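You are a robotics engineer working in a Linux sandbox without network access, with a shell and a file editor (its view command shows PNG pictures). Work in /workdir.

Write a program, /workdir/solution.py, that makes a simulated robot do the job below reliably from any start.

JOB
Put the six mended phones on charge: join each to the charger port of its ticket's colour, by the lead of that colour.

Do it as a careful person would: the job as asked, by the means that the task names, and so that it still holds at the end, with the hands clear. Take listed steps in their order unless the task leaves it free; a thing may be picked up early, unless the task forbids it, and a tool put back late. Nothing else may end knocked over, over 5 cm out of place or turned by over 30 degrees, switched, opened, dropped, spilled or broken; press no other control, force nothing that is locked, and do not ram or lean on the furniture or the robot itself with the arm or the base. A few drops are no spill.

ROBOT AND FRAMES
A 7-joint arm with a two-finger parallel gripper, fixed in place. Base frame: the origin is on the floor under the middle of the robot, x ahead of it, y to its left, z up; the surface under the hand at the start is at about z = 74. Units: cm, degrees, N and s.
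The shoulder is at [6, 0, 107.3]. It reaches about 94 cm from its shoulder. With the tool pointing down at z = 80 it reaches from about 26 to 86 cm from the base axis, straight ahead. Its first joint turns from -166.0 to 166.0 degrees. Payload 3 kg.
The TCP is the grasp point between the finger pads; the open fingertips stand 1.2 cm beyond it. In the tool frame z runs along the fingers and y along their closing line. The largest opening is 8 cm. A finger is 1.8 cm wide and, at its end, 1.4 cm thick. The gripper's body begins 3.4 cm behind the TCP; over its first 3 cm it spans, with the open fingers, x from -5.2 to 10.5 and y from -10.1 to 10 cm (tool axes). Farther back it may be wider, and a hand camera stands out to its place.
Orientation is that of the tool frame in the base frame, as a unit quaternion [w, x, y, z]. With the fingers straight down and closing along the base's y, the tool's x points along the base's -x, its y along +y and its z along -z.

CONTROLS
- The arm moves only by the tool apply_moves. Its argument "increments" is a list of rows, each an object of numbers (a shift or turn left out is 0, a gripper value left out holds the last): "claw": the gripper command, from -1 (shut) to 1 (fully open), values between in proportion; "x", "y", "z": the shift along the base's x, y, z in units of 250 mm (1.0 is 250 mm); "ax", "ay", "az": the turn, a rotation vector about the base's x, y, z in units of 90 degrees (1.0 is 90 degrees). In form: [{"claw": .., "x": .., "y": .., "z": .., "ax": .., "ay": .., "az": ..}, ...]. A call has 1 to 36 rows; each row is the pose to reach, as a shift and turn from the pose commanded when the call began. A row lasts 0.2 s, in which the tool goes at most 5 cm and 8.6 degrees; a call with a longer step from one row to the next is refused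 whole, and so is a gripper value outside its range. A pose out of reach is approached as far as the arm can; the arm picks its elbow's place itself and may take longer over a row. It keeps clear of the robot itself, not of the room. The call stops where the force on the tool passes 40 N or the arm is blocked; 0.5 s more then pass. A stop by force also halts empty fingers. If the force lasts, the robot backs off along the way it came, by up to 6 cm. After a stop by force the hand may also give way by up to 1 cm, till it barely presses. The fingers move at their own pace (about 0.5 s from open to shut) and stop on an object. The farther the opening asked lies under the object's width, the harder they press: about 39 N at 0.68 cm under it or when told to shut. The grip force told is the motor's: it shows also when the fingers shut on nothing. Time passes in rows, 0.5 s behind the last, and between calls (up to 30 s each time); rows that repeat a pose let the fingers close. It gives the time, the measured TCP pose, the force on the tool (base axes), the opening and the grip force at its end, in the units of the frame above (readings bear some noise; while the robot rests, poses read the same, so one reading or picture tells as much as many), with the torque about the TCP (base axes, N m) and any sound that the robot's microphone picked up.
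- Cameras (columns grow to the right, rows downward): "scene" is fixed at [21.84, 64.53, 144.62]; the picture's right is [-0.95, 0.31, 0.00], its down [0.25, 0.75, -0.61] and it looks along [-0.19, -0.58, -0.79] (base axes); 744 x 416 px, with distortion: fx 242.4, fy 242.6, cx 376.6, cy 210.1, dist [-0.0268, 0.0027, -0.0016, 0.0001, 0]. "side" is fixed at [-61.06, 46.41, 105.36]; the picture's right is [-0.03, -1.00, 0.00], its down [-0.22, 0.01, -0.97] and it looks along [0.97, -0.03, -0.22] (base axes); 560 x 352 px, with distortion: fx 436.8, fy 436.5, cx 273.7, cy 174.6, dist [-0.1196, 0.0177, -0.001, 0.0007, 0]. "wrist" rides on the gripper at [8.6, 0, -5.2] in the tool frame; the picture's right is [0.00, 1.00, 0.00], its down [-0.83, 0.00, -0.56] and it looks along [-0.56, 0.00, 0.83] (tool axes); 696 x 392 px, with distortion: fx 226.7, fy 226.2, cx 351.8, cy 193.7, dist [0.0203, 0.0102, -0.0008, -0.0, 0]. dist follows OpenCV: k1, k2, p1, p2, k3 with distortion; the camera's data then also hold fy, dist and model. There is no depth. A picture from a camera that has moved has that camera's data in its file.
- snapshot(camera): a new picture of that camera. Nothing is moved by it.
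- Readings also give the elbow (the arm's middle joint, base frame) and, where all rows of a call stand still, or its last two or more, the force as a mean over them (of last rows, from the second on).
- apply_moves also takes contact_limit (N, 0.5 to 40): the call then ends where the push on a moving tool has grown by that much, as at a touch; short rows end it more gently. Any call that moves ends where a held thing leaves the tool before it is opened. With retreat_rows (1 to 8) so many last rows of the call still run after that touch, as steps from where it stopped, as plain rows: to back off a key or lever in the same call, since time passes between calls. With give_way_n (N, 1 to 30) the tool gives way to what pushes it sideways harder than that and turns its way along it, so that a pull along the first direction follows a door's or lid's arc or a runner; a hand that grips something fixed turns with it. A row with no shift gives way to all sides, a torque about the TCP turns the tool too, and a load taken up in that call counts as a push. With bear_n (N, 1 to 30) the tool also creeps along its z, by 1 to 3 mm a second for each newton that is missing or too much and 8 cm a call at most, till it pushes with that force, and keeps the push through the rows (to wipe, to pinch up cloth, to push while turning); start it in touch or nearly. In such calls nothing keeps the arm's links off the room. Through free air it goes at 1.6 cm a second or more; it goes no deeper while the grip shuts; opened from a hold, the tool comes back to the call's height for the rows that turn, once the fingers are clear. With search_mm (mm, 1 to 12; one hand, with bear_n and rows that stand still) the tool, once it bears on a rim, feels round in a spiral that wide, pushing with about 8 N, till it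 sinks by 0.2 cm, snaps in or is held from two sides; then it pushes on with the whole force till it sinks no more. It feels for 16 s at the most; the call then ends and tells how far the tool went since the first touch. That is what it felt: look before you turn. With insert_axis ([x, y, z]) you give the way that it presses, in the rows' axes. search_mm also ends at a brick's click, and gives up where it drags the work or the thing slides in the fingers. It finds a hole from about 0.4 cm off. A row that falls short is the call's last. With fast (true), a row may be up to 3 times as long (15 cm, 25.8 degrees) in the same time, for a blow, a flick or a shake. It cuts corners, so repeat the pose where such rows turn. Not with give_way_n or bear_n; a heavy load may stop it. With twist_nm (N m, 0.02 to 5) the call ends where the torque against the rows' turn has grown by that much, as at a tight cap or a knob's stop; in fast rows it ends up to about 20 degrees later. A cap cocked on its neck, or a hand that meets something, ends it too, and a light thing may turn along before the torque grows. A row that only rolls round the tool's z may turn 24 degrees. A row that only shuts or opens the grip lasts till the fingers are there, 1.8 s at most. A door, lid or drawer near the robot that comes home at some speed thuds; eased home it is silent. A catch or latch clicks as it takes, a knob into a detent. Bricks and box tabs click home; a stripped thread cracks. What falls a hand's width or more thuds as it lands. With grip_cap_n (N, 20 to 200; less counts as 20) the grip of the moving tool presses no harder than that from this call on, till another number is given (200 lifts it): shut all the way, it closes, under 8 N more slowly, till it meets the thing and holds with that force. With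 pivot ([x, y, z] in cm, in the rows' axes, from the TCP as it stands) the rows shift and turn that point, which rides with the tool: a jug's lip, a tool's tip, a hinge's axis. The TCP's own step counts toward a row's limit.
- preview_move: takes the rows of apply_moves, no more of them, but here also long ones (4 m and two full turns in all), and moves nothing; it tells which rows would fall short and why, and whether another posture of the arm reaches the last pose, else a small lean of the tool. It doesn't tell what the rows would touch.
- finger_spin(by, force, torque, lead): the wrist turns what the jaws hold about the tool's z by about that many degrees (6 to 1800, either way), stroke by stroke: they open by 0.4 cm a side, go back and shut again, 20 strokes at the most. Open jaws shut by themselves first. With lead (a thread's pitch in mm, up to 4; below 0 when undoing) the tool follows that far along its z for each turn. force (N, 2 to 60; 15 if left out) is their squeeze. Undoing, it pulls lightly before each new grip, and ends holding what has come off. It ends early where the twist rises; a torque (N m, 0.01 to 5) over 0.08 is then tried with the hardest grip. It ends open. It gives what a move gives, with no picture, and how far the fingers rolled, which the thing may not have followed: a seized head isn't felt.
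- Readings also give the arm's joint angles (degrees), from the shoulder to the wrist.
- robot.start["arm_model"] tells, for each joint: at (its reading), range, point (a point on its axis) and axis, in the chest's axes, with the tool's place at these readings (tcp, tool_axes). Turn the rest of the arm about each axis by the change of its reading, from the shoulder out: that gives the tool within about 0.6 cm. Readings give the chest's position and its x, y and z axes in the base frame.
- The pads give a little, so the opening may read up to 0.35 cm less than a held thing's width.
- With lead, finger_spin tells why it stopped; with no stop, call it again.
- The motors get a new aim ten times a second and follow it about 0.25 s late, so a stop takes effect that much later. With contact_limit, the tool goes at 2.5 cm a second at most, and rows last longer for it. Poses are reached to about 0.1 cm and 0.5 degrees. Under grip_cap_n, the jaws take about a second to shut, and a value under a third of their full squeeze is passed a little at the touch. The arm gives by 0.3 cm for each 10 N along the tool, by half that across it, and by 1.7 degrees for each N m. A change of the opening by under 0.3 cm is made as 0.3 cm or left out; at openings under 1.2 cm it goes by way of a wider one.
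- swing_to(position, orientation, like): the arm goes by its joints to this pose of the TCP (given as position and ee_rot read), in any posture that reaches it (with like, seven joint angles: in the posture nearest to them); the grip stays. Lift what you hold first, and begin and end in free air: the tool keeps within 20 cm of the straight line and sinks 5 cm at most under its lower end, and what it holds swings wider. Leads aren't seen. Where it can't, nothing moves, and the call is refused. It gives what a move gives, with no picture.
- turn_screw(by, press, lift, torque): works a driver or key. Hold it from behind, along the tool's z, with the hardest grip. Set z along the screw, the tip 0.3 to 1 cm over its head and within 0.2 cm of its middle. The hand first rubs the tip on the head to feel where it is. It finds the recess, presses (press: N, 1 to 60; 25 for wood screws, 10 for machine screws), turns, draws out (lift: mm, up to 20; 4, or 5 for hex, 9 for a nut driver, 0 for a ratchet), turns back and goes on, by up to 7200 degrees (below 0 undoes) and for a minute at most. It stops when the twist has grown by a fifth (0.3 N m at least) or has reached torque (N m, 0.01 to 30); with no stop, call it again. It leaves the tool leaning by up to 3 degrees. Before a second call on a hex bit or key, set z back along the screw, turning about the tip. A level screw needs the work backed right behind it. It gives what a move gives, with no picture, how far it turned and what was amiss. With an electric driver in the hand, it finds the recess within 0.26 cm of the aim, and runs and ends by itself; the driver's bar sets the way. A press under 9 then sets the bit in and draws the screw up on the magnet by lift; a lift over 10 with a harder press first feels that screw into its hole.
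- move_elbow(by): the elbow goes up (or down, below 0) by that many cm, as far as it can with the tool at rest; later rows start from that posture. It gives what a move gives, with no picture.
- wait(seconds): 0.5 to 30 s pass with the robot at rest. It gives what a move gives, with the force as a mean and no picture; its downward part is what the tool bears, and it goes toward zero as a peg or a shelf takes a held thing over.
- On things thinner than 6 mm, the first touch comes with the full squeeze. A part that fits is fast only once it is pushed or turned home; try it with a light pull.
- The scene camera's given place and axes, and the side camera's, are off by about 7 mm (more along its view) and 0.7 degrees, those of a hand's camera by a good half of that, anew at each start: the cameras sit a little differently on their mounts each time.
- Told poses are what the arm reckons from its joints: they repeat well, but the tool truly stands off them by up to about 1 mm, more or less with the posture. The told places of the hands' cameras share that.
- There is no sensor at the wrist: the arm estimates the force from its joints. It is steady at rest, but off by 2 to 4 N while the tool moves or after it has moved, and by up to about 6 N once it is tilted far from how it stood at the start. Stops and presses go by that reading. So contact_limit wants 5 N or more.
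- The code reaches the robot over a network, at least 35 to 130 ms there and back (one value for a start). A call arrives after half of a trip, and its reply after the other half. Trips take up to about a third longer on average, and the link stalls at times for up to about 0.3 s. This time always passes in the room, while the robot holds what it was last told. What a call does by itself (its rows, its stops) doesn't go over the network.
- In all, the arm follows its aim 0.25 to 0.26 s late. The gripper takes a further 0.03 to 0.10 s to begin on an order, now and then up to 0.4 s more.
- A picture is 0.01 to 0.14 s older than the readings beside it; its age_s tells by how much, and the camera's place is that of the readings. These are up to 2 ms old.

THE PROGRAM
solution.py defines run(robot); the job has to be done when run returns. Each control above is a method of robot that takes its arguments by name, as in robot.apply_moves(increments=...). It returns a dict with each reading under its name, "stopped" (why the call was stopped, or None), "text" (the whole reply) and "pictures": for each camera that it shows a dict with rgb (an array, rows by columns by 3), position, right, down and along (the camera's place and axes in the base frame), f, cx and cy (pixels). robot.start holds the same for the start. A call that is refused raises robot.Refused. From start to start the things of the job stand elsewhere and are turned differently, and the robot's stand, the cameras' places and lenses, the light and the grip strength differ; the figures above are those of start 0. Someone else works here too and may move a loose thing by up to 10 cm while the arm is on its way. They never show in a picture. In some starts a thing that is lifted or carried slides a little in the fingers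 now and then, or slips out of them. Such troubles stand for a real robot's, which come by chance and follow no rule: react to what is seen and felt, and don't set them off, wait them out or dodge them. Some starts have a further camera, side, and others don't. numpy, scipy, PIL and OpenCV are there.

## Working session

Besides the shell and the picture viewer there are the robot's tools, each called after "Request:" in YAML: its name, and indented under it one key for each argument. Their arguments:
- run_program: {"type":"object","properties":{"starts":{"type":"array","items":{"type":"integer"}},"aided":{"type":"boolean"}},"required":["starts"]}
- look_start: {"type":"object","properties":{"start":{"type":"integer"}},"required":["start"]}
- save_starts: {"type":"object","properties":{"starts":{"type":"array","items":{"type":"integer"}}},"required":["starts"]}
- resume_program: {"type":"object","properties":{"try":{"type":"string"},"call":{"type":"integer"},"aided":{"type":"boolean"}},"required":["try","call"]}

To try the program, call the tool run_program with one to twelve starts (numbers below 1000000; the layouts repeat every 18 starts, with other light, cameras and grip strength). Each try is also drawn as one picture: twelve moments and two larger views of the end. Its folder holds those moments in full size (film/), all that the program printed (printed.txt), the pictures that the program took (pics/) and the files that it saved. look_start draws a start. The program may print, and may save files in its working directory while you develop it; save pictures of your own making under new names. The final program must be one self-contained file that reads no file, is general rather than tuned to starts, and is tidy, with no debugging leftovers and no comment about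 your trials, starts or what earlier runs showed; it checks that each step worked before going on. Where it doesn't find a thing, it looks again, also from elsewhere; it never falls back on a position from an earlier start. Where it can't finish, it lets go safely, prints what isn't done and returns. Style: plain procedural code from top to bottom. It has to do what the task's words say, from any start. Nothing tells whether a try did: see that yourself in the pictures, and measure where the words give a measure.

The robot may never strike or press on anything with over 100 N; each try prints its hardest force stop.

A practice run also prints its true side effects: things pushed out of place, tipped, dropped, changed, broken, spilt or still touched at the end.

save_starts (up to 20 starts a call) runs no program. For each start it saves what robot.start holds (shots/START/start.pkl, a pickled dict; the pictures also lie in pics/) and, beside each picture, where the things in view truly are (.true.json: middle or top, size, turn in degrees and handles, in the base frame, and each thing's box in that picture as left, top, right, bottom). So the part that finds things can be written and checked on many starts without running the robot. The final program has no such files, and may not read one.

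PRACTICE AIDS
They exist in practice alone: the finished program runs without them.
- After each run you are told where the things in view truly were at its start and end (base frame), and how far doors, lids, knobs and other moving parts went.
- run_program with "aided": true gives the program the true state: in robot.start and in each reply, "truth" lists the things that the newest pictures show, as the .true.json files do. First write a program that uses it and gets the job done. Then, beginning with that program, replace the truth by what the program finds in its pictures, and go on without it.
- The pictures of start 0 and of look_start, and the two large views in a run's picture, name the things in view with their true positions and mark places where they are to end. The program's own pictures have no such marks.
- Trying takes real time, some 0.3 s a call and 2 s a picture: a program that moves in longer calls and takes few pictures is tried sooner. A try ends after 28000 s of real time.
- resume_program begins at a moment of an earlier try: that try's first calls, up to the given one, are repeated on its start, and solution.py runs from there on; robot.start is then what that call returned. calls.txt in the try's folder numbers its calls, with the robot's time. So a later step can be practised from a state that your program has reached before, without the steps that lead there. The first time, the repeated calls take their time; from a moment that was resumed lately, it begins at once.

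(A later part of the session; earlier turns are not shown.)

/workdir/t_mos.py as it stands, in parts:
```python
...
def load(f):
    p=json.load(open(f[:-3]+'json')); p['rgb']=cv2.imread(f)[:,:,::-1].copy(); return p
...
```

View /workdir/v/a.png

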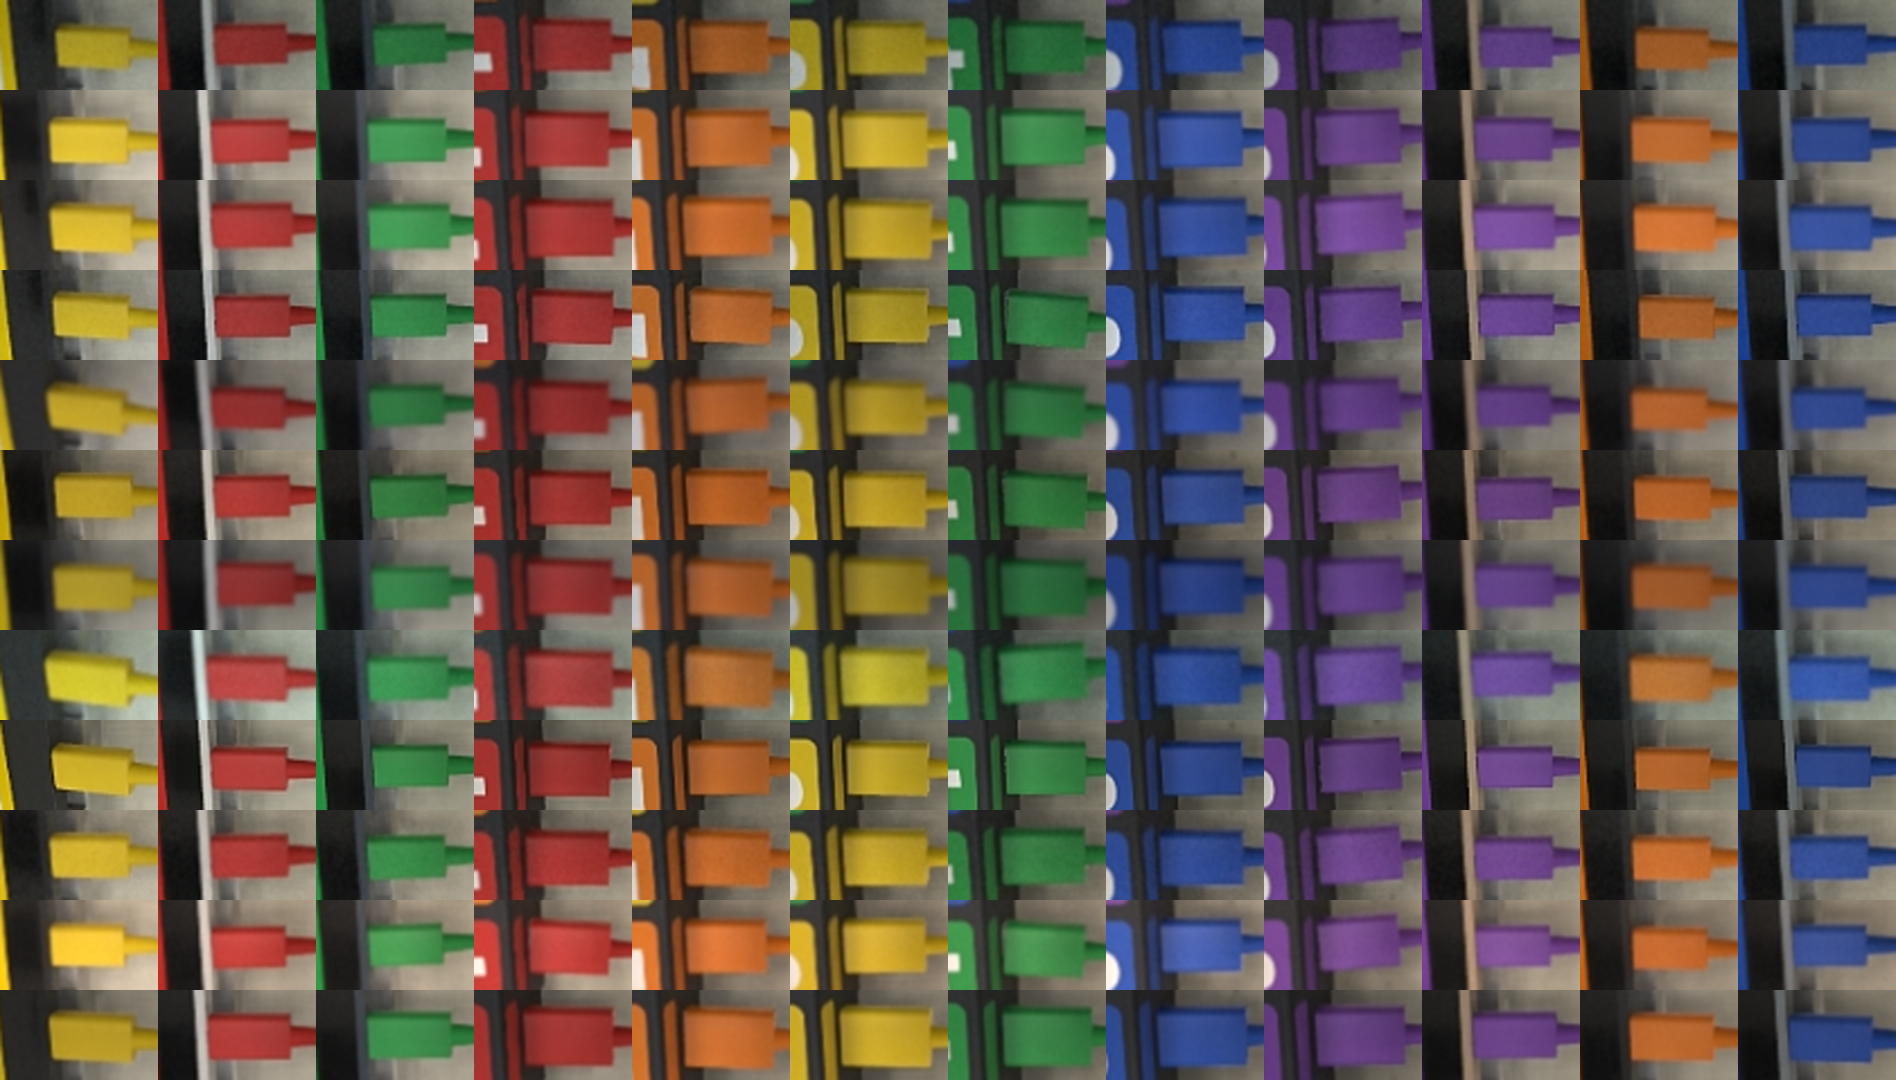

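View /workdir/runs/059_start7116/film.png

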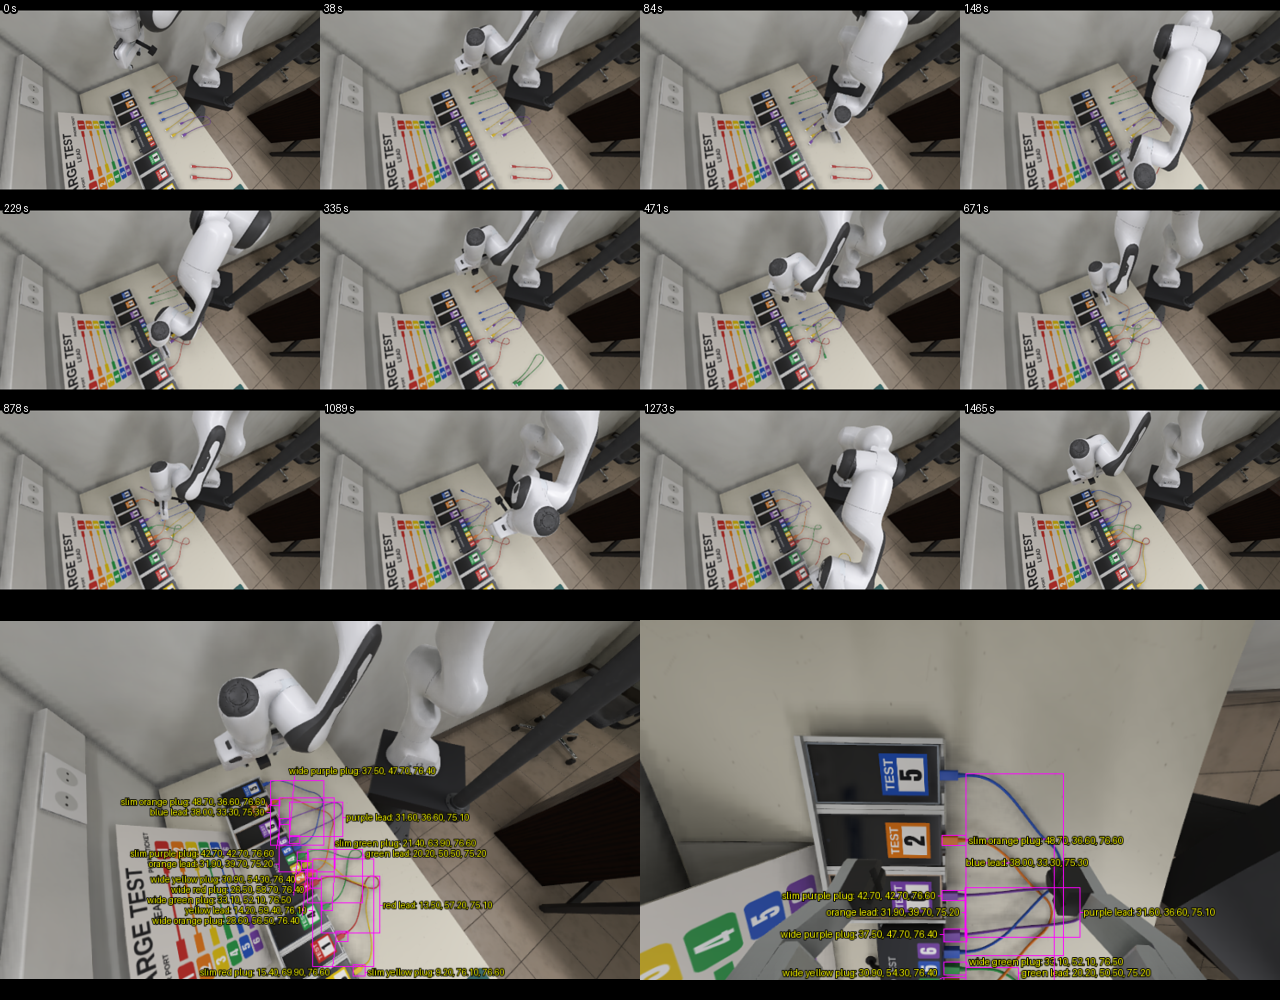

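Request:
run_program:
  starts: [7230,7249,7268,7287,7306,7325,7410,7429,7448,7467,7486,7505]

```text
start 7230: the program ran to its end; ended at 1666 s after 1310 calls; force stops 0; side effects: none; picture: runs/060_start7230/film.png
truly, at the start (base frame, cm): yellow lead middle [40.0, 8.6, 74.2]; wide yellow plug middle [52.2, 6.7, 74.4], turned -111.0 degrees; slim yellow plug middle [50.3, 1.8, 74.3], turned -111.0 degrees; red lead middle [30.2, 33.2, 74.2]; wide red plug middle [41.9, 28.9, 74.4], turned -122.0 degrees; slim red plug middle [39.1, 24.5, 74.3], turned -122.0 degrees; green lead middle [32.1, -16.9, 74.2]; wide green plug middle [43.2, -11.5, 74.4], turned -76.0 degrees; slim green plug middle [44.5, -16.5, 74.3], turned -76.0 degrees; purple lead middle [36.4, 21.3, 74.2]; wide purple plug middle [47.6, 15.9, 74.4], turned -128.0 degrees; slim purple plug middle [44.4, 11.8, 74.3], turned -128.0 degrees; orange lead middle [35.9, -38.5, 74.2]; wide orange plug middle [46.2, -31.5, 74.4], turned -68.0 degrees; slim orange plug middle [48.1, -36.3, 74.3], turned -68.0 degrees; blue lead middle [38.0, -6.6, 74.2]
truly, at the end (base frame, cm): yellow lead middle [47.6, 16.9, 76.2]; wide yellow plug middle [55.2, 1.5, 76.4], turned -90.0 degrees; slim yellow plug middle [55.3, 32.2, 76.6], turned -89.0 degrees; red lead middle [45.1, 15.5, 75.0]; wide red plug middle [55.2, 7.8, 76.4], turned -93.0 degrees; slim red plug middle [55.3, 23.6, 76.6], turned -89.0 degrees; green lead middle [45.2, 7.0, 75.1]; wide green plug middle [55.2, -1.6, 76.4], turned -90.0 degrees; slim green plug middle [55.3, 15.0, 76.6], turned -90.0 degrees; purple lead middle [43.3, -12.1, 75.1]; wide purple plug middle [55.2, -7.8, 76.4], turned -87.0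 degrees; slim purple plug middle [55.3, -15.0, 76.6], turned -90.0 degrees; orange lead middle [45.6, -9.5, 75.2]; wide orange plug middle [55.2, 4.6, 76.4], turned -90.0 degrees; slim orange plug middle [55.3, -23.6, 76.6], turned -90.0 degrees; blue lead middle [45.8, -17.5, 75.5]

start 7249: the program ran to its end; ended at 1483 s after 1156 calls; force stops 0; side effects: none; picture: runs/060_start7249/film.png
truly, at the start (base frame, cm): yellow lead middle [25.6, 39.1, 74.3]; wide yellow plug middle [29.7, 50.9, 74.4], turned -32.0 degrees; slim yellow plug middle [33.8, 48.2, 74.3], turned -31.0 degrees; red lead middle [5.4, 51.9, 74.2]; wide red plug middle [12.7, 62.0, 74.4], turned -48.0 degrees; slim red plug middle [16.2, 58.1, 74.3], turned -48.0 degrees; green lead middle [44.1, 25.1, 74.2]; wide green plug middle [48.6, 36.6, 74.4], turned -34.0 degrees; slim green plug middle [52.9, 33.7, 74.3], turned -34.0 degrees; purple lead middle [19.3, 48.9, 74.2]; wide purple plug middle [21.3, 61.2, 74.4], turned -21.0 degrees; slim purple plug middle [26.1, 59.3, 74.3], turned -21.0 degrees; orange lead middle [47.3, 16.4, 74.2]; wide orange plug middle [54.3, 26.6, 74.4], turned -47.0 degrees; slim orange plug middle [57.9, 22.9, 74.3], turned -47.0 degrees; blue lead middle [25.5, 38.1, 74.3]
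truly, at the end (base frame, cm): yellow lead middle [21.3, 59.5, 76.1]; wide yellow plug middle [37.9, 54.3, 76.4], turned -45.0 degrees; slim yellow plug middle [16.4, 76.0, 76.6], turned -44.0 degrees; red lead middle [21.6, 56.6, 75.1]; wide red plug middle [33.5, 58.7, 76.4], turned -46.0 degrees; slim red plug middle [22.4, 69.9, 76.6], turned -44.0 degrees; green lead middle [27.3, 50.8, 75.1]; wide green plug middle [40.2, 52.1, 76.4], turned -45.0 degrees; slim green plug middle [28.5, 63.8, 76.6], turned -43.0 degrees; purple lead middle [38.6, 36.8, 75.1]; wide purple plug middle [44.6, 47.7, 76.4], turned -43.0 degrees; slim purple plug middle [49.8, 42.6, 76.6], turned -45.0 degrees; orange lead middle [38.8, 39.8, 75.1]; wide orange plug middle [35.8, 56.5, 76.4], turned -45.0 degrees; slim orange plug middle [55.8, 36.5, 76.6], turned -46.0 degrees; blue lead middle [45.0, 33.3, 75.3]

start 7268: the program ran to its end; ended at 1416 s after 1340 calls; force stops 0; side effects: none; picture: runs/060_start7268/film.png
truly, at the start (base frame, cm): yellow lead middle [21.5, 50.0, 74.2]; wide yellow plug middle [29.7, 59.4, 74.4], turned -53.0 degrees; slim yellow plug middle [32.8, 55.2, 74.3], turned -53.0 degrees; red lead middle [2.4, 66.3, 74.2]; wide red plug middle [9.9, 76.2, 74.4], turned -49.0 degrees; slim red plug middle [13.3, 72.3, 74.3], turned -49.0 degrees; green lead middle [39.1, 32.1, 74.2]; wide green plug middle [47.1, 41.7, 74.4], turned -52.0 degrees; slim green plug middle [50.2, 37.6, 74.3], turned -52.0 degrees; purple lead middle [11.6, 60.5, 74.2]; wide purple plug middle [20.0, 69.7, 74.4], turned -54.0 degrees; slim purple plug middle [23.0, 65.5, 74.3], turned -54.0 degrees; orange lead middle [47.2, 28.6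, 74.2]; wide orange plug middle [57.7, 35.2, 74.4], turned -70.0 degrees; slim orange plug middle [59.5, 30.3, 74.3], turned -70.0 degrees; blue lead middle [30.8, 38.4, 74.2]
truly, at the end (base frame, cm): yellow lead middle [21.4, 66.5, 76.1]; wide yellow plug middle [37.9, 61.4, 76.4], turned -45.0 degrees; slim yellow plug middle [16.2, 83.1, 76.5], turned -44.0 degrees; red lead middle [20.6, 64.2, 75.1]; wide red plug middle [33.5, 65.8, 76.4], turned -46.0 degrees; slim red plug middle [22.4, 77.0, 76.6], turned -44.0 degrees; green lead middle [26.8, 58.2, 75.2]; wide green plug middle [40.0, 59.2, 76.4], turned -49.0 degrees; slim green plug middle [28.5, 70.9, 76.6], turned -44.0 degrees; purple lead middle [38.5, 43.9, 75.1]; wide purple plug middle [44.5, 54.8, 76.4], turned -44.0 degrees; slim purple plug middle [49.7, 49.7, 76.6], turned -45.0 degrees; orange lead middle [38.9, 46.7, 75.1]; wide orange plug middle [35.7, 63.6, 76.4], turned -45.0 degrees; slim orange plug middle [55.8, 43.7, 76.6], turned -45.0 degrees; blue lead middle [45.0, 40.3, 75.3]

start 7287: the program ran to its end; ended at 1698 s after 1363 calls; force stops 0; side effects: none; picture: runs/060_start7287/film.png
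truly, at the start (base frame, cm): yellow lead middle [15.8, 50.2, 74.2]; wide yellow plug middle [25.8, 57.5, 74.4], turned -66.0 degrees; slim yellow plug middle [27.9, 52.7, 74.3], turned -66.0 degrees; red lead middle [-2.0, 58.8, 74.3]; wide red plug middle [2.5, 70.4, 74.4], turned -34.0 degrees; slim red plug middle [6.7, 67.6, 74.4], turned -35.0 degrees; green lead middle [29.0, 24.2, 74.2]; wide green plug middle [34.0, 36.8, 74.4], turned -29.0 degrees; slim green plug middle [36.6, 32.0, 74.4], turned -27.0 degrees; purple lead middle [5.4, 60.2, 74.3]; wide purple plug middle [16.6, 65.7, 74.4], turned -75.0 degrees; slim purple plug middle [17.8, 60.6, 74.3], turned -76.0 degrees; orange lead middle [35.6, 21.5, 74.2]; wide orange plug middle [42.9, 31.5, 74.4], turned -44.0 degrees; slim orange plug middle [46.4, 27.7, 74.3], turned -49.0 degrees; blue lead middle [29.2, 35.8, 74.2]
truly, at the end (base frame, cm): yellow lead middle [17.8, 63.1, 76.1]; wide yellow plug middle [34.4, 57.9, 76.4], turned -45.0 degrees; slim yellow plug middle [12.8, 79.6, 76.6], turned -44.0 degrees; red lead middle [16.8, 61.4, 75.0]; wide red plug middle [30.0, 62.3, 76.4], turned -47.0 degrees; slim red plug middle [18.9, 73.5, 76.6], turned -44.0 degrees; green lead middle [23.6, 54.3, 75.2]; wide green plug middle [36.6, 55.6, 76.4], turned -45.0 degrees; slim green plug middle [25.0, 67.4, 76.6], turned -44.0 degrees; purple lead middle [35.0, 40.3, 75.1]; wide purple plug middle [41.0, 51.2, 76.4], turned -43.0 degrees; slim purple plug middle [46.2, 46.2, 76.6], turned -45.0 degrees; orange lead middle [35.6, 43.0, 75.0]; wide orange plug middle [32.2, 60.0, 76.3], turned -45.0 degrees; slim orange plug middle [52.3, 40.1, 76.6], turned -46.0 degrees; blue lead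 middle [41.2, 37.2, 75.4]

start 7306: the program ran to its end; ended at 1552 s after 1359 calls; force stops 0; side effects: none; picture: runs/060_start7306/film.png
truly, at the start (base frame, cm): yellow lead middle [15.5, 50.6, 74.2]; wide yellow plug middle [21.8, 61.3, 74.4], turned -43.0 degrees; slim yellow plug middle [25.6, 57.8, 74.3], turned -43.0 degrees; red lead middle [-1.1, 69.5, 74.3]; wide red plug middle [6.7, 79.1, 74.4], turned -48.0 degrees; slim red plug middle [9.8, 75.4, 74.3], turned -51.0 degrees; green lead middle [22.1, 34.2, 74.3]; wide green plug middle [30.7, 42.3, 74.4], turned -62.0 degrees; slim green plug middle [34.0, 39.0, 74.3], turned -56.0 degrees; purple lead middle [4.9, 65.3, 74.2]; wide purple plug middle [16.7, 69.3, 74.4], turned -80.0 degrees; slim purple plug middle [17.2, 64.2, 74.3], turned -84.0 degrees; orange lead middle [42.5, 23.7, 74.2]; wide orange plug middle [43.2, 36.1, 74.4], turned -15.0 degrees; slim orange plug middle [48.2, 34.8, 74.3], turned -15.0 degrees; blue lead middle [20.8, 38.4, 74.3]
truly, at the end (base frame, cm): yellow lead middle [14.4, 66.8, 76.0]; wide yellow plug middle [30.9, 61.4, 76.4], turned -45.0 degrees; slim yellow plug middle [9.2, 83.1, 76.6], turned -45.0 degrees; red lead middle [13.7, 64.4, 75.2]; wide red plug middle [26.5, 65.8, 76.4], turned -45.0 degrees; slim red plug middle [15.3, 77.1, 76.6], turned -45.0 degrees; green lead middle [20.4, 57.8, 75.4]; wide green plug middle [33.0, 59.2, 76.4], turned -48.0 degrees; slim green plug middle [21.4, 70.9, 76.6], turned -45.0 degrees; purple lead middle [32.0, 43.3, 75.1]; wide purple plug middle [37.5, 54.7, 76.4], turned -43.0 degrees; slim purple plug middle [42.6, 49.7, 76.6], turned -44.0 degrees; orange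 lead middle [31.9, 46.8, 75.0]; wide orange plug middle [28.7, 63.6, 76.3], turned -45.0 degrees; slim orange plug middle [48.7, 43.6, 76.6], turned -46.0 degrees; blue lead middle [38.0, 40.3, 75.4]

start 7325: the program ran to its end; ended at 1869 s after 1411 calls; force stops 0; side effects: none; picture: runs/060_start7325/film.png
truly, at the start (base frame, cm): yellow lead middle [24.6, 40.5, 74.3]; wide yellow plug middle [33.9, 48.7, 74.4], turned -60.0 degrees; slim yellow plug middle [36.4, 44.2, 74.3], turned -62.0 degrees; red lead middle [9.2, 61.7, 74.2]; wide red plug middle [15.2, 72.6, 74.4], turned -41.0 degrees; slim red plug middle [19.1, 69.2, 74.3], turned -41.0 degrees; green lead middle [48.8, 16.8, 74.4]; wide green plug middle [48.9, 29.7, 74.4], turned -15.0 degrees; slim green plug middle [53.9, 27.6, 74.4], turned -10.0 degrees; purple lead middle [16.3, 41.7, 74.3]; wide purple plug middle [19.1, 54.3, 74.4], turned -22.0 degrees; slim purple plug middle [22.8, 51.6, 74.3], turned -23.0 degrees; orange lead middle [49.5, 19.2, 74.3]; wide orange plug middle [59.3, 26.8, 74.4], turned -59.0 degrees; slim orange plug middle [61.6, 22.2, 74.3], turned -64.0 degrees; blue lead middle [33.2, 28.8, 74.2]
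truly, at the end (base frame, cm): yellow lead middle [24.1, 55.4, 75.5]; wide yellow plug middle [41.5, 50.8, 76.4], turned 135.0 degrees; slim yellow plug middle [19.8, 72.5, 76.6], turned 135.0 degrees; red lead middle [24.2, 53.5, 75.0]; wide red plug middle [37.1, 55.2, 76.4], turned -46.0 degrees; slim red plug middle [25.9, 66.4, 76.6], turned -44.0 degrees; green lead middle [30.4, 47.5, 75.2]; wide green plug middle [43.6, 48.6, 76.4], turned -49.0 degrees; slim green plug middle [32.0, 60.3, 76.6], turned -44.0 degrees; purple lead middle [43.3, 33.2, 75.6]; wide purple plug middle [48.1, 44.1, 76.4], turned -43.0 degrees; slim purple plug middle [53.2, 39.2, 76.6], turned 136.0 degrees; orange lead middle [42.3, 36.2, 75.0]; wide orange plug middle [39.3, 52.9, 76.3], turned -44.0 degrees; slim orange plug middle [59.2, 33.1, 76.6], turned -46.0 degrees; blue lead middle [48.7, 29.7, 75.3]

start 7410: the program ran to its end; ended at 1703 s after 1277 calls; force stops 0; side effects: none; picture: runs/060_start7410/film.png
truly, at the start (base frame, cm): yellow lead middle [40.0, 8.6, 74.2]; wide yellow plug middle [52.2, 6.7, 74.4], turned -111.0 degrees; slim yellow plug middle [50.3, 1.8, 74.3], turned -111.0 degrees; red lead middle [30.2, 33.2, 74.2]; wide red plug middle [41.9, 28.9, 74.4], turned -122.0 degrees; slim red plug middle [39.1, 24.5, 74.3], turned -122.0 degrees; green lead middle [32.1, -16.9, 74.2]; wide green plug middle [43.2, -11.5, 74.4], turned -76.0 degrees; slim green plug middle [44.5, -16.5, 74.3], turned -76.0 degrees; purple lead middle [36.4, 21.3, 74.2]; wide purple plug middle [47.6, 15.9, 74.4], turned -128.0 degrees; slim purple plug middle [44.4, 11.8, 74.3], turned -128.0 degrees; orange lead middle [35.9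, -38.5, 74.2]; wide orange plug middle [46.2, -31.5, 74.4], turned -68.0 degrees; slim orange plug middle [48.1, -36.3, 74.3], turned -68.0 degrees; blue lead middle [38.0, -6.6, 74.2]
truly, at the end (base frame, cm): yellow lead middle [47.5, 16.9, 76.2]; wide yellow plug middle [55.2, 1.5, 76.4], turned -91.0 degrees; slim yellow plug middle [55.3, 32.2, 76.6], turned -89.0 degrees; red lead middle [44.9, 15.9, 75.1]; wide red plug middle [55.2, 7.8, 76.4], turned -92.0 degrees; slim red plug middle [55.3, 23.6, 76.6], turned -89.0 degrees; green lead middle [45.1, 7.1, 75.1]; wide green plug middle [55.2, -1.5, 76.3], turned -90.0 degrees; slim green plug middle [55.3, 15.0, 76.6], turned -89.0 degrees; purple lead middle [43.3, -12.5, 75.1]; wide purple plug middle [55.2, -7.8, 76.3], turned -90.0 degrees; slim purple plug middle [55.3, -15.0, 76.6], turned -90.0 degrees; orange lead middle [45.6, -9.3, 75.0]; wide orange plug middle [55.2, 4.6, 76.4], turned -90.0 degrees; slim orange plug middle [55.3, -23.6, 76.6], turned -91.0 degrees; blue lead middle [49.3, -17.4, 76.4]

start 7429: the program ran to its end; ended at 1383 s after 1072 calls; force stops 0; side effects: none; picture: runs/060_start7429/film.png
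truly, at the start (base frame, cm): yellow lead middle [25.6, 39.1, 74.3]; wide yellow plug middle [29.7, 50.9, 74.4], turned -32.0 degrees; slim yellow plug middle [33.8, 48.2, 74.3], turned -31.0 degrees; red lead middle [5.4, 51.9, 74.2]; wide red plug middle [12.7, 62.0, 74.4], turned -48.0 degrees; slim red plug middle [16.2, 58.1, 74.3], turned -48.0 degrees; green lead middle [44.1, 25.1, 74.2]; wide green plug middle [48.6, 36.6, 74.4], turned -34.0 degrees; slim green plug middle [52.9, 33.7, 74.3], turned -34.0 degrees; purple lead middle [19.3, 48.9, 74.2]; wide purple plug middle [21.3, 61.2, 74.4], turned -21.0 degrees; slim purple plug middle [26.1, 59.3, 74.3], turned -21.0 degrees; orange lead middle [47.3, 16.4, 74.2]; wide orange plug middle [54.3, 26.6, 74.4], turned -47.0 degrees; slim orange plug middle [57.9, 22.9, 74.3], turned -47.0 degrees; blue lead middle [25.5, 38.1, 74.3]
truly, at the end (base frame, cm): yellow lead middle [21.4, 59.5, 76.1]; wide yellow plug middle [38.0, 54.3, 76.4], turned -45.0 degrees; slim yellow plug middle [16.3, 76.0, 76.6], turned -44.0 degrees; red lead middle [20.4, 57.7, 75.1]; wide red plug middle [33.6, 58.7, 76.4], turned -46.0 degrees; slim red plug middle [22.4, 70.0, 76.6], turned -45.0 degrees; green lead middle [27.2, 50.8, 75.1]; wide green plug middle [40.1, 52.1, 76.4], turned -48.0 degrees; slim green plug middle [28.5, 63.8, 76.6], turned -44.0 degrees; purple lead middle [38.5, 36.8, 75.1]; wide purple plug middle [44.6, 47.7, 76.4], turned -43.0 degrees; slim purple plug middle [49.7, 42.6, 76.6], turned -45.0 degrees; orange lead middle [38.8, 39.8, 75.1]; wide orange plug middle [35.8, 56.5, 76.4], turned -45.0 degrees; slim orange plug middle [55.7, 36.6, 76.6], turned -46.0 degrees; blue lead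 middle [45.0, 33.2, 75.4]

start 7448: the program ran to its end; ended at 1313 s after 1163 calls; force stops 0; side effects: none; picture: runs/060_start7448/film.png
truly, at the start (base frame, cm): yellow lead middle [21.5, 50.0, 74.2]; wide yellow plug middle [29.7, 59.4, 74.4], turned -53.0 degrees; slim yellow plug middle [32.8, 55.2, 74.3], turned -53.0 degrees; red lead middle [2.4, 66.3, 74.2]; wide red plug middle [9.9, 76.2, 74.4], turned -49.0 degrees; slim red plug middle [13.3, 72.3, 74.3], turned -49.0 degrees; green lead middle [39.1, 32.1, 74.2]; wide green plug middle [47.1, 41.7, 74.4], turned -52.0 degrees; slim green plug middle [50.2, 37.6, 74.3], turned -52.0 degrees; purple lead middle [11.6, 60.5, 74.2]; wide purple plug middle [20.0, 69.7, 74.4], turned -54.0 degrees; slim purple plug middle [23.0, 65.5, 74.3], turned -54.0 degrees; orange lead middle [47.2, 28.6, 74.2]; wide orange plug middle [57.7, 35.2, 74.4], turned -70.0 degrees; slim orange plug middle [59.5, 30.3, 74.3], turned -70.0 degrees; blue lead middle [30.8, 38.4, 74.2]
truly, at the end (base frame, cm): yellow lead middle [21.3, 66.5, 76.1]; wide yellow plug middle [37.9, 61.4, 76.4], turned -45.0 degrees; slim yellow plug middle [16.3, 83.1, 76.6], turned -44.0 degrees; red lead middle [20.7, 64.2, 75.1]; wide red plug middle [33.5, 65.8, 76.4], turned -45.0 degrees; slim red plug middle [22.4, 77.0, 76.6], turned -44.0 degrees; green lead middle [27.0, 58.1, 75.2]; wide green plug middle [40.1, 59.2, 76.4], turned -45.0 degrees; slim green plug middle [28.5, 70.9, 76.6], turned -44.0 degrees; purple lead middle [38.5, 43.9, 75.1]; wide purple plug middle [44.5, 54.7, 76.4], turned -42.0 degrees; slim purple plug middle [49.7, 49.7, 76.6], turned -45.0 degrees; orange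 lead middle [39.0, 46.8, 75.1]; wide orange plug middle [35.7, 63.6, 76.4], turned -47.0 degrees; slim orange plug middle [55.8, 43.6, 76.6], turned -46.0 degrees; blue lead middle [45.0, 40.3, 75.3]

start 7467: the program ran to its end; ended at 1601 s after 1285 calls; force stops 0; side effects: none; picture: runs/060_start7467/film.png
truly, at the start (base frame, cm): yellow lead middle [15.8, 50.2, 74.2]; wide yellow plug middle [25.8, 57.5, 74.4], turned -66.0 degrees; slim yellow plug middle [27.9, 52.7, 74.3], turned -66.0 degrees; red lead middle [-2.0, 58.8, 74.3]; wide red plug middle [2.5, 70.4, 74.4], turned -34.0 degrees; slim red plug middle [6.7, 67.6, 74.4], turned -35.0 degrees; green lead middle [29.0, 24.2, 74.2]; wide green plug middle [34.0, 36.8, 74.4], turned -29.0 degrees; slim green plug middle [36.6, 32.0, 74.4], turned -27.0 degrees; purple lead middle [5.4, 60.2, 74.3]; wide purple plug middle [16.6, 65.7, 74.4], turned -75.0 degrees; slim purple plug middle [17.8, 60.6, 74.3], turned -76.0 degrees; orange lead middle [35.6, 21.5, 74.2]; wide orange plug middle [42.9, 31.5, 74.4], turned -44.0 degrees; slim orange plug middle [46.4, 27.7, 74.3], turned -49.0 degrees; blue lead middle [29.2, 35.8, 74.2]
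truly, at the end (base frame, cm): yellow lead middle [17.8, 63.0, 76.1]; wide yellow plug middle [34.4, 57.9, 76.4], turned -46.0 degrees; slim yellow plug middle [12.8, 79.6, 76.6], turned -44.0 degrees; red lead middle [16.7, 61.5, 75.0]; wide red plug middle [30.0, 62.3, 76.4], turned -47.0 degrees; slim red plug middle [18.9, 73.5, 76.6], turned -45.0 degrees; green lead middle [23.6, 54.4, 75.2]; wide green plug middle [36.6, 55.6, 76.4], turned -45.0 degrees; slim green plug middle [25.0, 67.4, 76.6], turned -44.0 degrees; purple lead middle [35.6, 40.6, 75.1]; wide purple plug middle [41.0, 51.2, 76.4], turned 138.0 degrees; slim purple plug middle [46.2, 46.2, 76.6], turned 135.0 degrees; orange lead middle [35.4, 43.3, 75.1]; wide orange plug middle [32.2, 60.1, 76.4], turned -47.0 degrees; slim orange plug middle [52.3, 40.1, 76.6], turned -46.0 degrees; blue lead middle [41.3, 37.1, 75.3]

start 7486: the program ran to its end; ended at 1534 s after 1340 calls; force stops 0; side effects: none; picture: runs/060_start7486/film.png
truly, at the start (base frame, cm): yellow lead middle [15.5, 50.6, 74.2]; wide yellow plug middle [21.8, 61.3, 74.4], turned -43.0 degrees; slim yellow plug middle [25.6, 57.8, 74.3], turned -43.0 degrees; red lead middle [-1.1, 69.5, 74.3]; wide red plug middle [6.6, 79.1, 74.4], turned -47.0 degrees; slim red plug middle [9.7, 75.4, 74.3], turned -51.0 degrees; green lead middle [22.1, 34.2, 74.3]; wide green plug middle [30.7, 42.3, 74.4], turned -62.0 degrees; slim green plug middle [33.9, 39.0, 74.3], turned -56.0 degrees; purple lead middle [4.8, 65.3, 74.2]; wide purple plug middle [16.7, 69.3, 74.4], turned -80.0 degrees; slim purple plug middle [17.1, 64.2, 74.3], turned -84.0 degrees; orange lead middle [42.5, 23.8,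 74.2]; wide orange plug middle [43.1, 36.2, 74.4], turned -15.0 degrees; slim orange plug middle [48.2, 34.8, 74.3], turned -15.0 degrees; blue lead middle [20.8, 38.4, 74.3]
truly, at the end (base frame, cm): yellow lead middle [14.2, 66.5, 75.9]; wide yellow plug middle [30.8, 61.4, 76.3], turned -45.0 degrees; slim yellow plug middle [9.2, 83.1, 76.6], turned -44.0 degrees; red lead middle [13.7, 64.3, 75.2]; wide red plug middle [26.5, 65.8, 76.4], turned -46.0 degrees; slim red plug middle [15.3, 77.0, 76.6], turned -44.0 degrees; green lead middle [20.2, 57.8, 75.1]; wide green plug middle [33.0, 59.2, 76.3], turned -45.0 degrees; slim green plug middle [21.4, 70.9, 76.6], turned -44.0 degrees; purple lead middle [32.6, 43.6, 75.1]; wide purple plug middle [37.5, 54.7, 76.4], turned -43.0 degrees; slim purple plug middle [42.6, 49.7, 76.6], turned -45.0 degrees; orange lead middle [31.8, 46.9, 74.8]; wide orange plug middle [28.6, 63.6, 76.3], turned -46.0 degrees; slim orange plug middle [48.7, 43.7, 76.6], turned -46.0 degrees; blue lead middle [38.2, 40.1, 75.5]

start 7505: the program ran to its end; ended at 1520 s after 1201 calls; force stops 0; side effects: none; picture: runs/060_start7505/film.png
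truly, at the start (base frame, cm): yellow lead middle [24.6, 40.5, 74.3]; wide yellow plug middle [33.9, 48.7, 74.4], turned -60.0 degrees; slim yellow plug middle [36.4, 44.2, 74.3], turned -62.0 degrees; red lead middle [9.3, 61.7, 74.2]; wide red plug middle [15.2, 72.6, 74.4], turned -41.0 degrees; slim red plug middle [19.1, 69.2, 74.3], turned -41.0 degrees; green lead middle [48.8, 16.8, 74.4]; wide green plug middle [48.9, 29.6, 74.4], turned -15.0 degrees; slim green plug middle [53.9, 27.6, 74.4], turned -10.0 degrees; purple lead middle [16.3, 41.7, 74.3]; wide purple plug middle [19.1, 54.3, 74.4], turned -22.0 degrees; slim purple plug middle [22.8, 51.6, 74.3], turned -23.0 degrees; orange lead middle [49.5, 19.2, 74.3]; wide orange plug middle [59.3, 26.8, 74.4], turned -59.0 degrees; slim orange plug middle [61.6, 22.2, 74.3], turned -64.0 degrees; blue lead middle [33.2, 28.8, 74.2]
truly, at the end (base frame, cm): yellow lead middle [25.1, 56.1, 76.1]; wide yellow plug middle [41.5, 50.8, 76.4], turned -45.0 degrees; slim yellow plug middle [19.9, 72.5, 76.6], turned -44.0 degrees; red lead middle [24.1, 53.6, 75.1]; wide red plug middle [37.1, 55.2, 76.4], turned -47.0 degrees; slim red plug middle [26.0, 66.4, 76.6], turned -44.0 degrees; green lead middle [31.3, 47.0, 75.3]; wide green plug middle [43.7, 48.6, 76.4], turned -45.0 degrees; slim green plug middle [32.1, 60.3, 76.6], turned -44.0 degrees; purple lead middle [42.8, 32.6, 75.0]; wide purple plug middle [48.1, 44.1, 76.4], turned -42.0 degrees; slim purple plug middle [53.2, 39.1, 76.6], turned -45.0 degrees; orange lead middle [42.5, 36.2, 75.0]; wide orange plug middle [39.3, 53.0, 76.4], turned -47.0 degrees; slim orange plug middle [59.3, 33.0, 76.6], turned -45.0 degrees; blue lead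 middle [48.7, 29.7, 75.3]
```

```bash
cd /workdir; for d in runs/060_*; do echo -n "$d:[$(cat $d/printed.txt | head -3)] "; done; echo; python t_end.py '060_*'; python - <<'EOF'
import pickle,cv2,numpy as np
rows=pickle.load(open('v/crops.pkl','rb'))
im=np.vstack([np.hstack([cv2.resize(c,None,fx=0.45,fy=0.45,interpolation=cv2.INTER_AREA) for c in r[1]]) for r in rows])
cv2.imwrite('v/b.png',im); print(im.shape)
EOF
python t_mos.py '059_*' '060_*' > /dev/null; python -c "
import cv2; i=cv2.imread('v/a.png'); print(i.shape)"; cmp solution.py final.py && echo same
```

```text
runs/060_start7230:[] runs/060_start7249:[] runs/060_start7268:[] runs/060_start7287:[] runs/060_start7306:[] runs/060_start7325:[] runs/060_start7410:[] runs/060_start7429:[] runs/060_start7448:[] runs/060_start7467:[] runs/060_start7486:[] runs/060_start7505:[] 
start7230  Sy-10/+0 Sr-07/+1 Sg-05/+0 Wr+08/-2 Wo+10/+0 Wy+06/+0 Wg+08/+0 Wb+11/+1 Wp+08/+3 Sp-05/+1 So-07/+0 Sb-09/+1
start7249  Sy-11/+1 Sr-09/+1 Sg-07/+2 Wr+04/-1 Wo+05/+1 Wy+04/-0 Wg+05/+0 Wb+08/+1 Wp+09/+2 Sp-07/+1 So-11/-1 Sb-08/-0
start7268  Sy+06/+3 Sr-08/+1 Sg-08/+1 Wr+06/-1 Wo+08/+1 Wy+07/-0 Wg+09/-3 Wb+06/+1 Wp+06/+2 Sp-07/+1 So-10/-0 Sb-07/-0
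start7287  Sy-11/+1 Sr-08/+1 Sg-07/-0 Wr+06/-1 Wo+08/+1 Wy+03/-0 Wg+09/+1 Wb+09/+2 Wp+10/+2 Sp-04/+0 So-10/-1 Sb-08/-1
start7306  Sy-18/+0 Sr-11/+1 Sg-12/+0 Wr+08/-0 Wo+12/+1 Wy+07/-0 Wg+09/-3 Wb+07/+0 Wp+09/+3 Sp-07/+1 So-15/-0 Sb-12/-0
start7325  Sy-11/+1 Sr-07/+1 Sg-10/+0 Wr+10/-0 Wo+07/+2 Wy+04/+0 Wg+10/-3 Wb+07/+1 Wp+07/+2 Sp-06/+1 So-09/-1 Sb-09/-0
start7410  Sy-12/+1 Sr-08/+1 Sg-09/+0 Wr+08/-1 Wo+03/+1 Wy+09/-0 Wg+08/+0 Wb+07/+1 Wp+08/+1 Sp-07/+1 So-09/+0 Sb-10/-0
start7429  Sy-09/+1 Sr-06/+1 Sg-08/+1 Wr+06/-0 Wo+09/+1 Wy+06/+1 Wg+09/-2 Wb+05/+1 Wp+07/+2 Sp-04/+1 So-09/-1 Sb-07/-2
start7448  Sy+02/+1 Sr-09/+1 Sg-09/+1 Wr+04/-0 Wo+12/-2 Wy+04/-0 Wg+09/+0 Wb+07/+1 Wp+10/+3 Sp-05/+0 So-11/+0 Sb-10/-1
start7467  Sy-09/+1 Sr-07/+1 Sg-07/+1 Wr+07/-1 Wo+08/-1 Wy+03/-0 Wg+06/+0 Wb+05/+1 Wp+07/+3 Sp-06/+0 So-10/-0 Sb-08/-1
start7486  Sy-01/+1 Sr-09/+1 Sg-07/+1 Wr+09/-1 Wo+13/+1 Wy+11/+1 Wg+11/+1 Wb+06/+1 Wp+09/+2 Sp-05/+1 So-10/-0 Sb-08/-1
start7505  Sy-13/+1 Sr-10/+1 Sg-08/+1 Wr+05/-2 Wo+08/-1 Wy+05/+0 Wg+06/+1 Wb+06/+1 Wp+07/+3 Sp-07/+1 So-12/-0 Sb-11/-0
(1080, 1896, 3)
(1920, 1920, 3)
same
```

View /workdir/v/b.png

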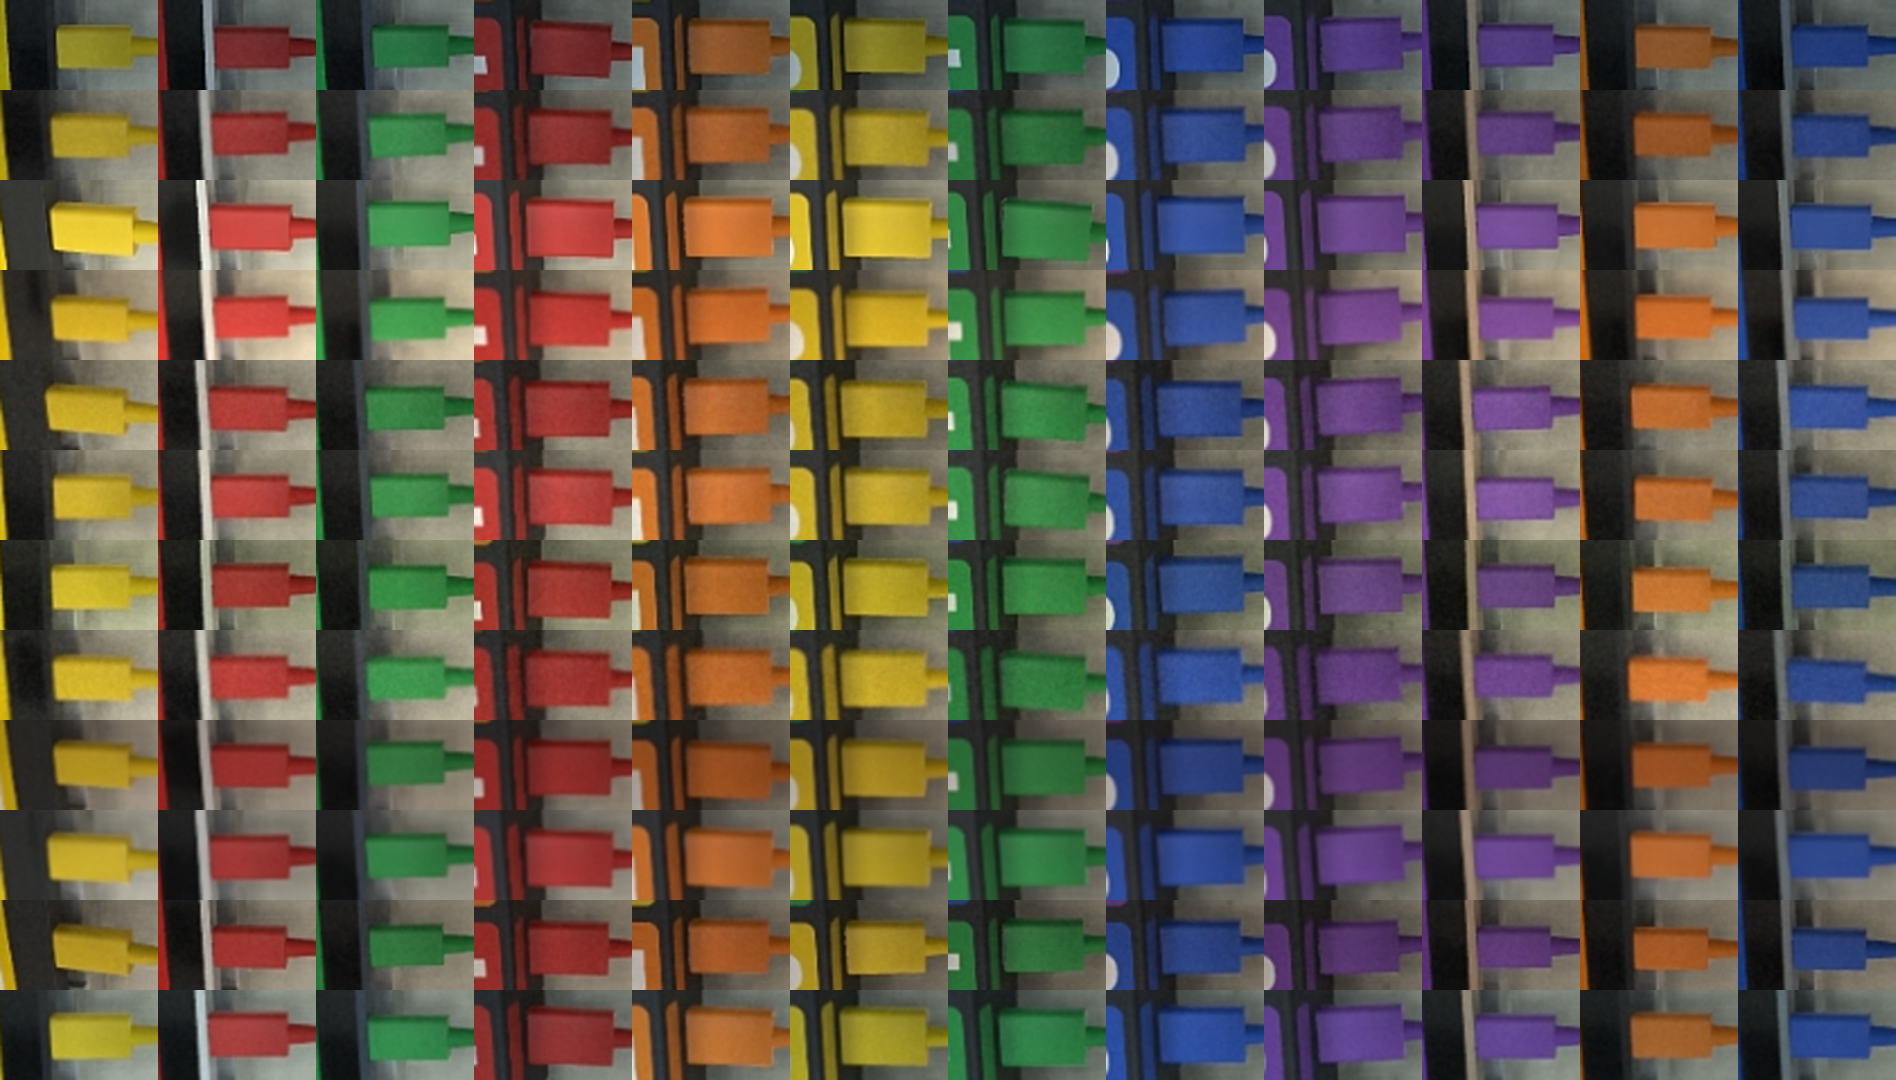

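View /workdir/v/a.png

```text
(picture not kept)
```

```bash
cd /workdir && cmp solution.py old/final_059.py && echo "unchanged since the 24 tries"; grep -n "#" solution.py; grep -n -i "truth\|open(\|pickle\|log(\|dump(\|earlier run\|start [0-9]" solution.py; grep -n "print(" solution.py; grep -n "^import\|^from" solution.py
```

```text
unchanged since the 24 tries
54:# ---------------------------------------------------------------- geometry
81:# ---------------------------------------------------------------- arm
205:# ---------------------------------------------------------------- pictures
285:# ---------------------------------------------------------------- fitting outlines
359:# ---------------------------------------------------------------- charger and phones
515:# ---------------------------------------------------------------- plugs
627:# ---------------------------------------------------------------- finding a plug and a way to take it
837:# ---------------------------------------------------------------- taking, carrying and plugging in
1111:# ---------------------------------------------------------------- laying a lead out
1242:# ---------------------------------------------------------------- the job
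1387:        print("Not done: the charger and the phones were not found.")
1393:        print("Stopped, as a move was refused:", refusal)
1399:            print(f"Not done: the {name(dict(colour=colour, kind=kind))} is not in its socket.")
14:import itertools
16:import cv2
17:import numpy as np
18:from scipy.sparse.csgraph import dijkstra
19:from scipy.spatial import cKDTree
20:from scipy.spatial.transform import Rotation
```

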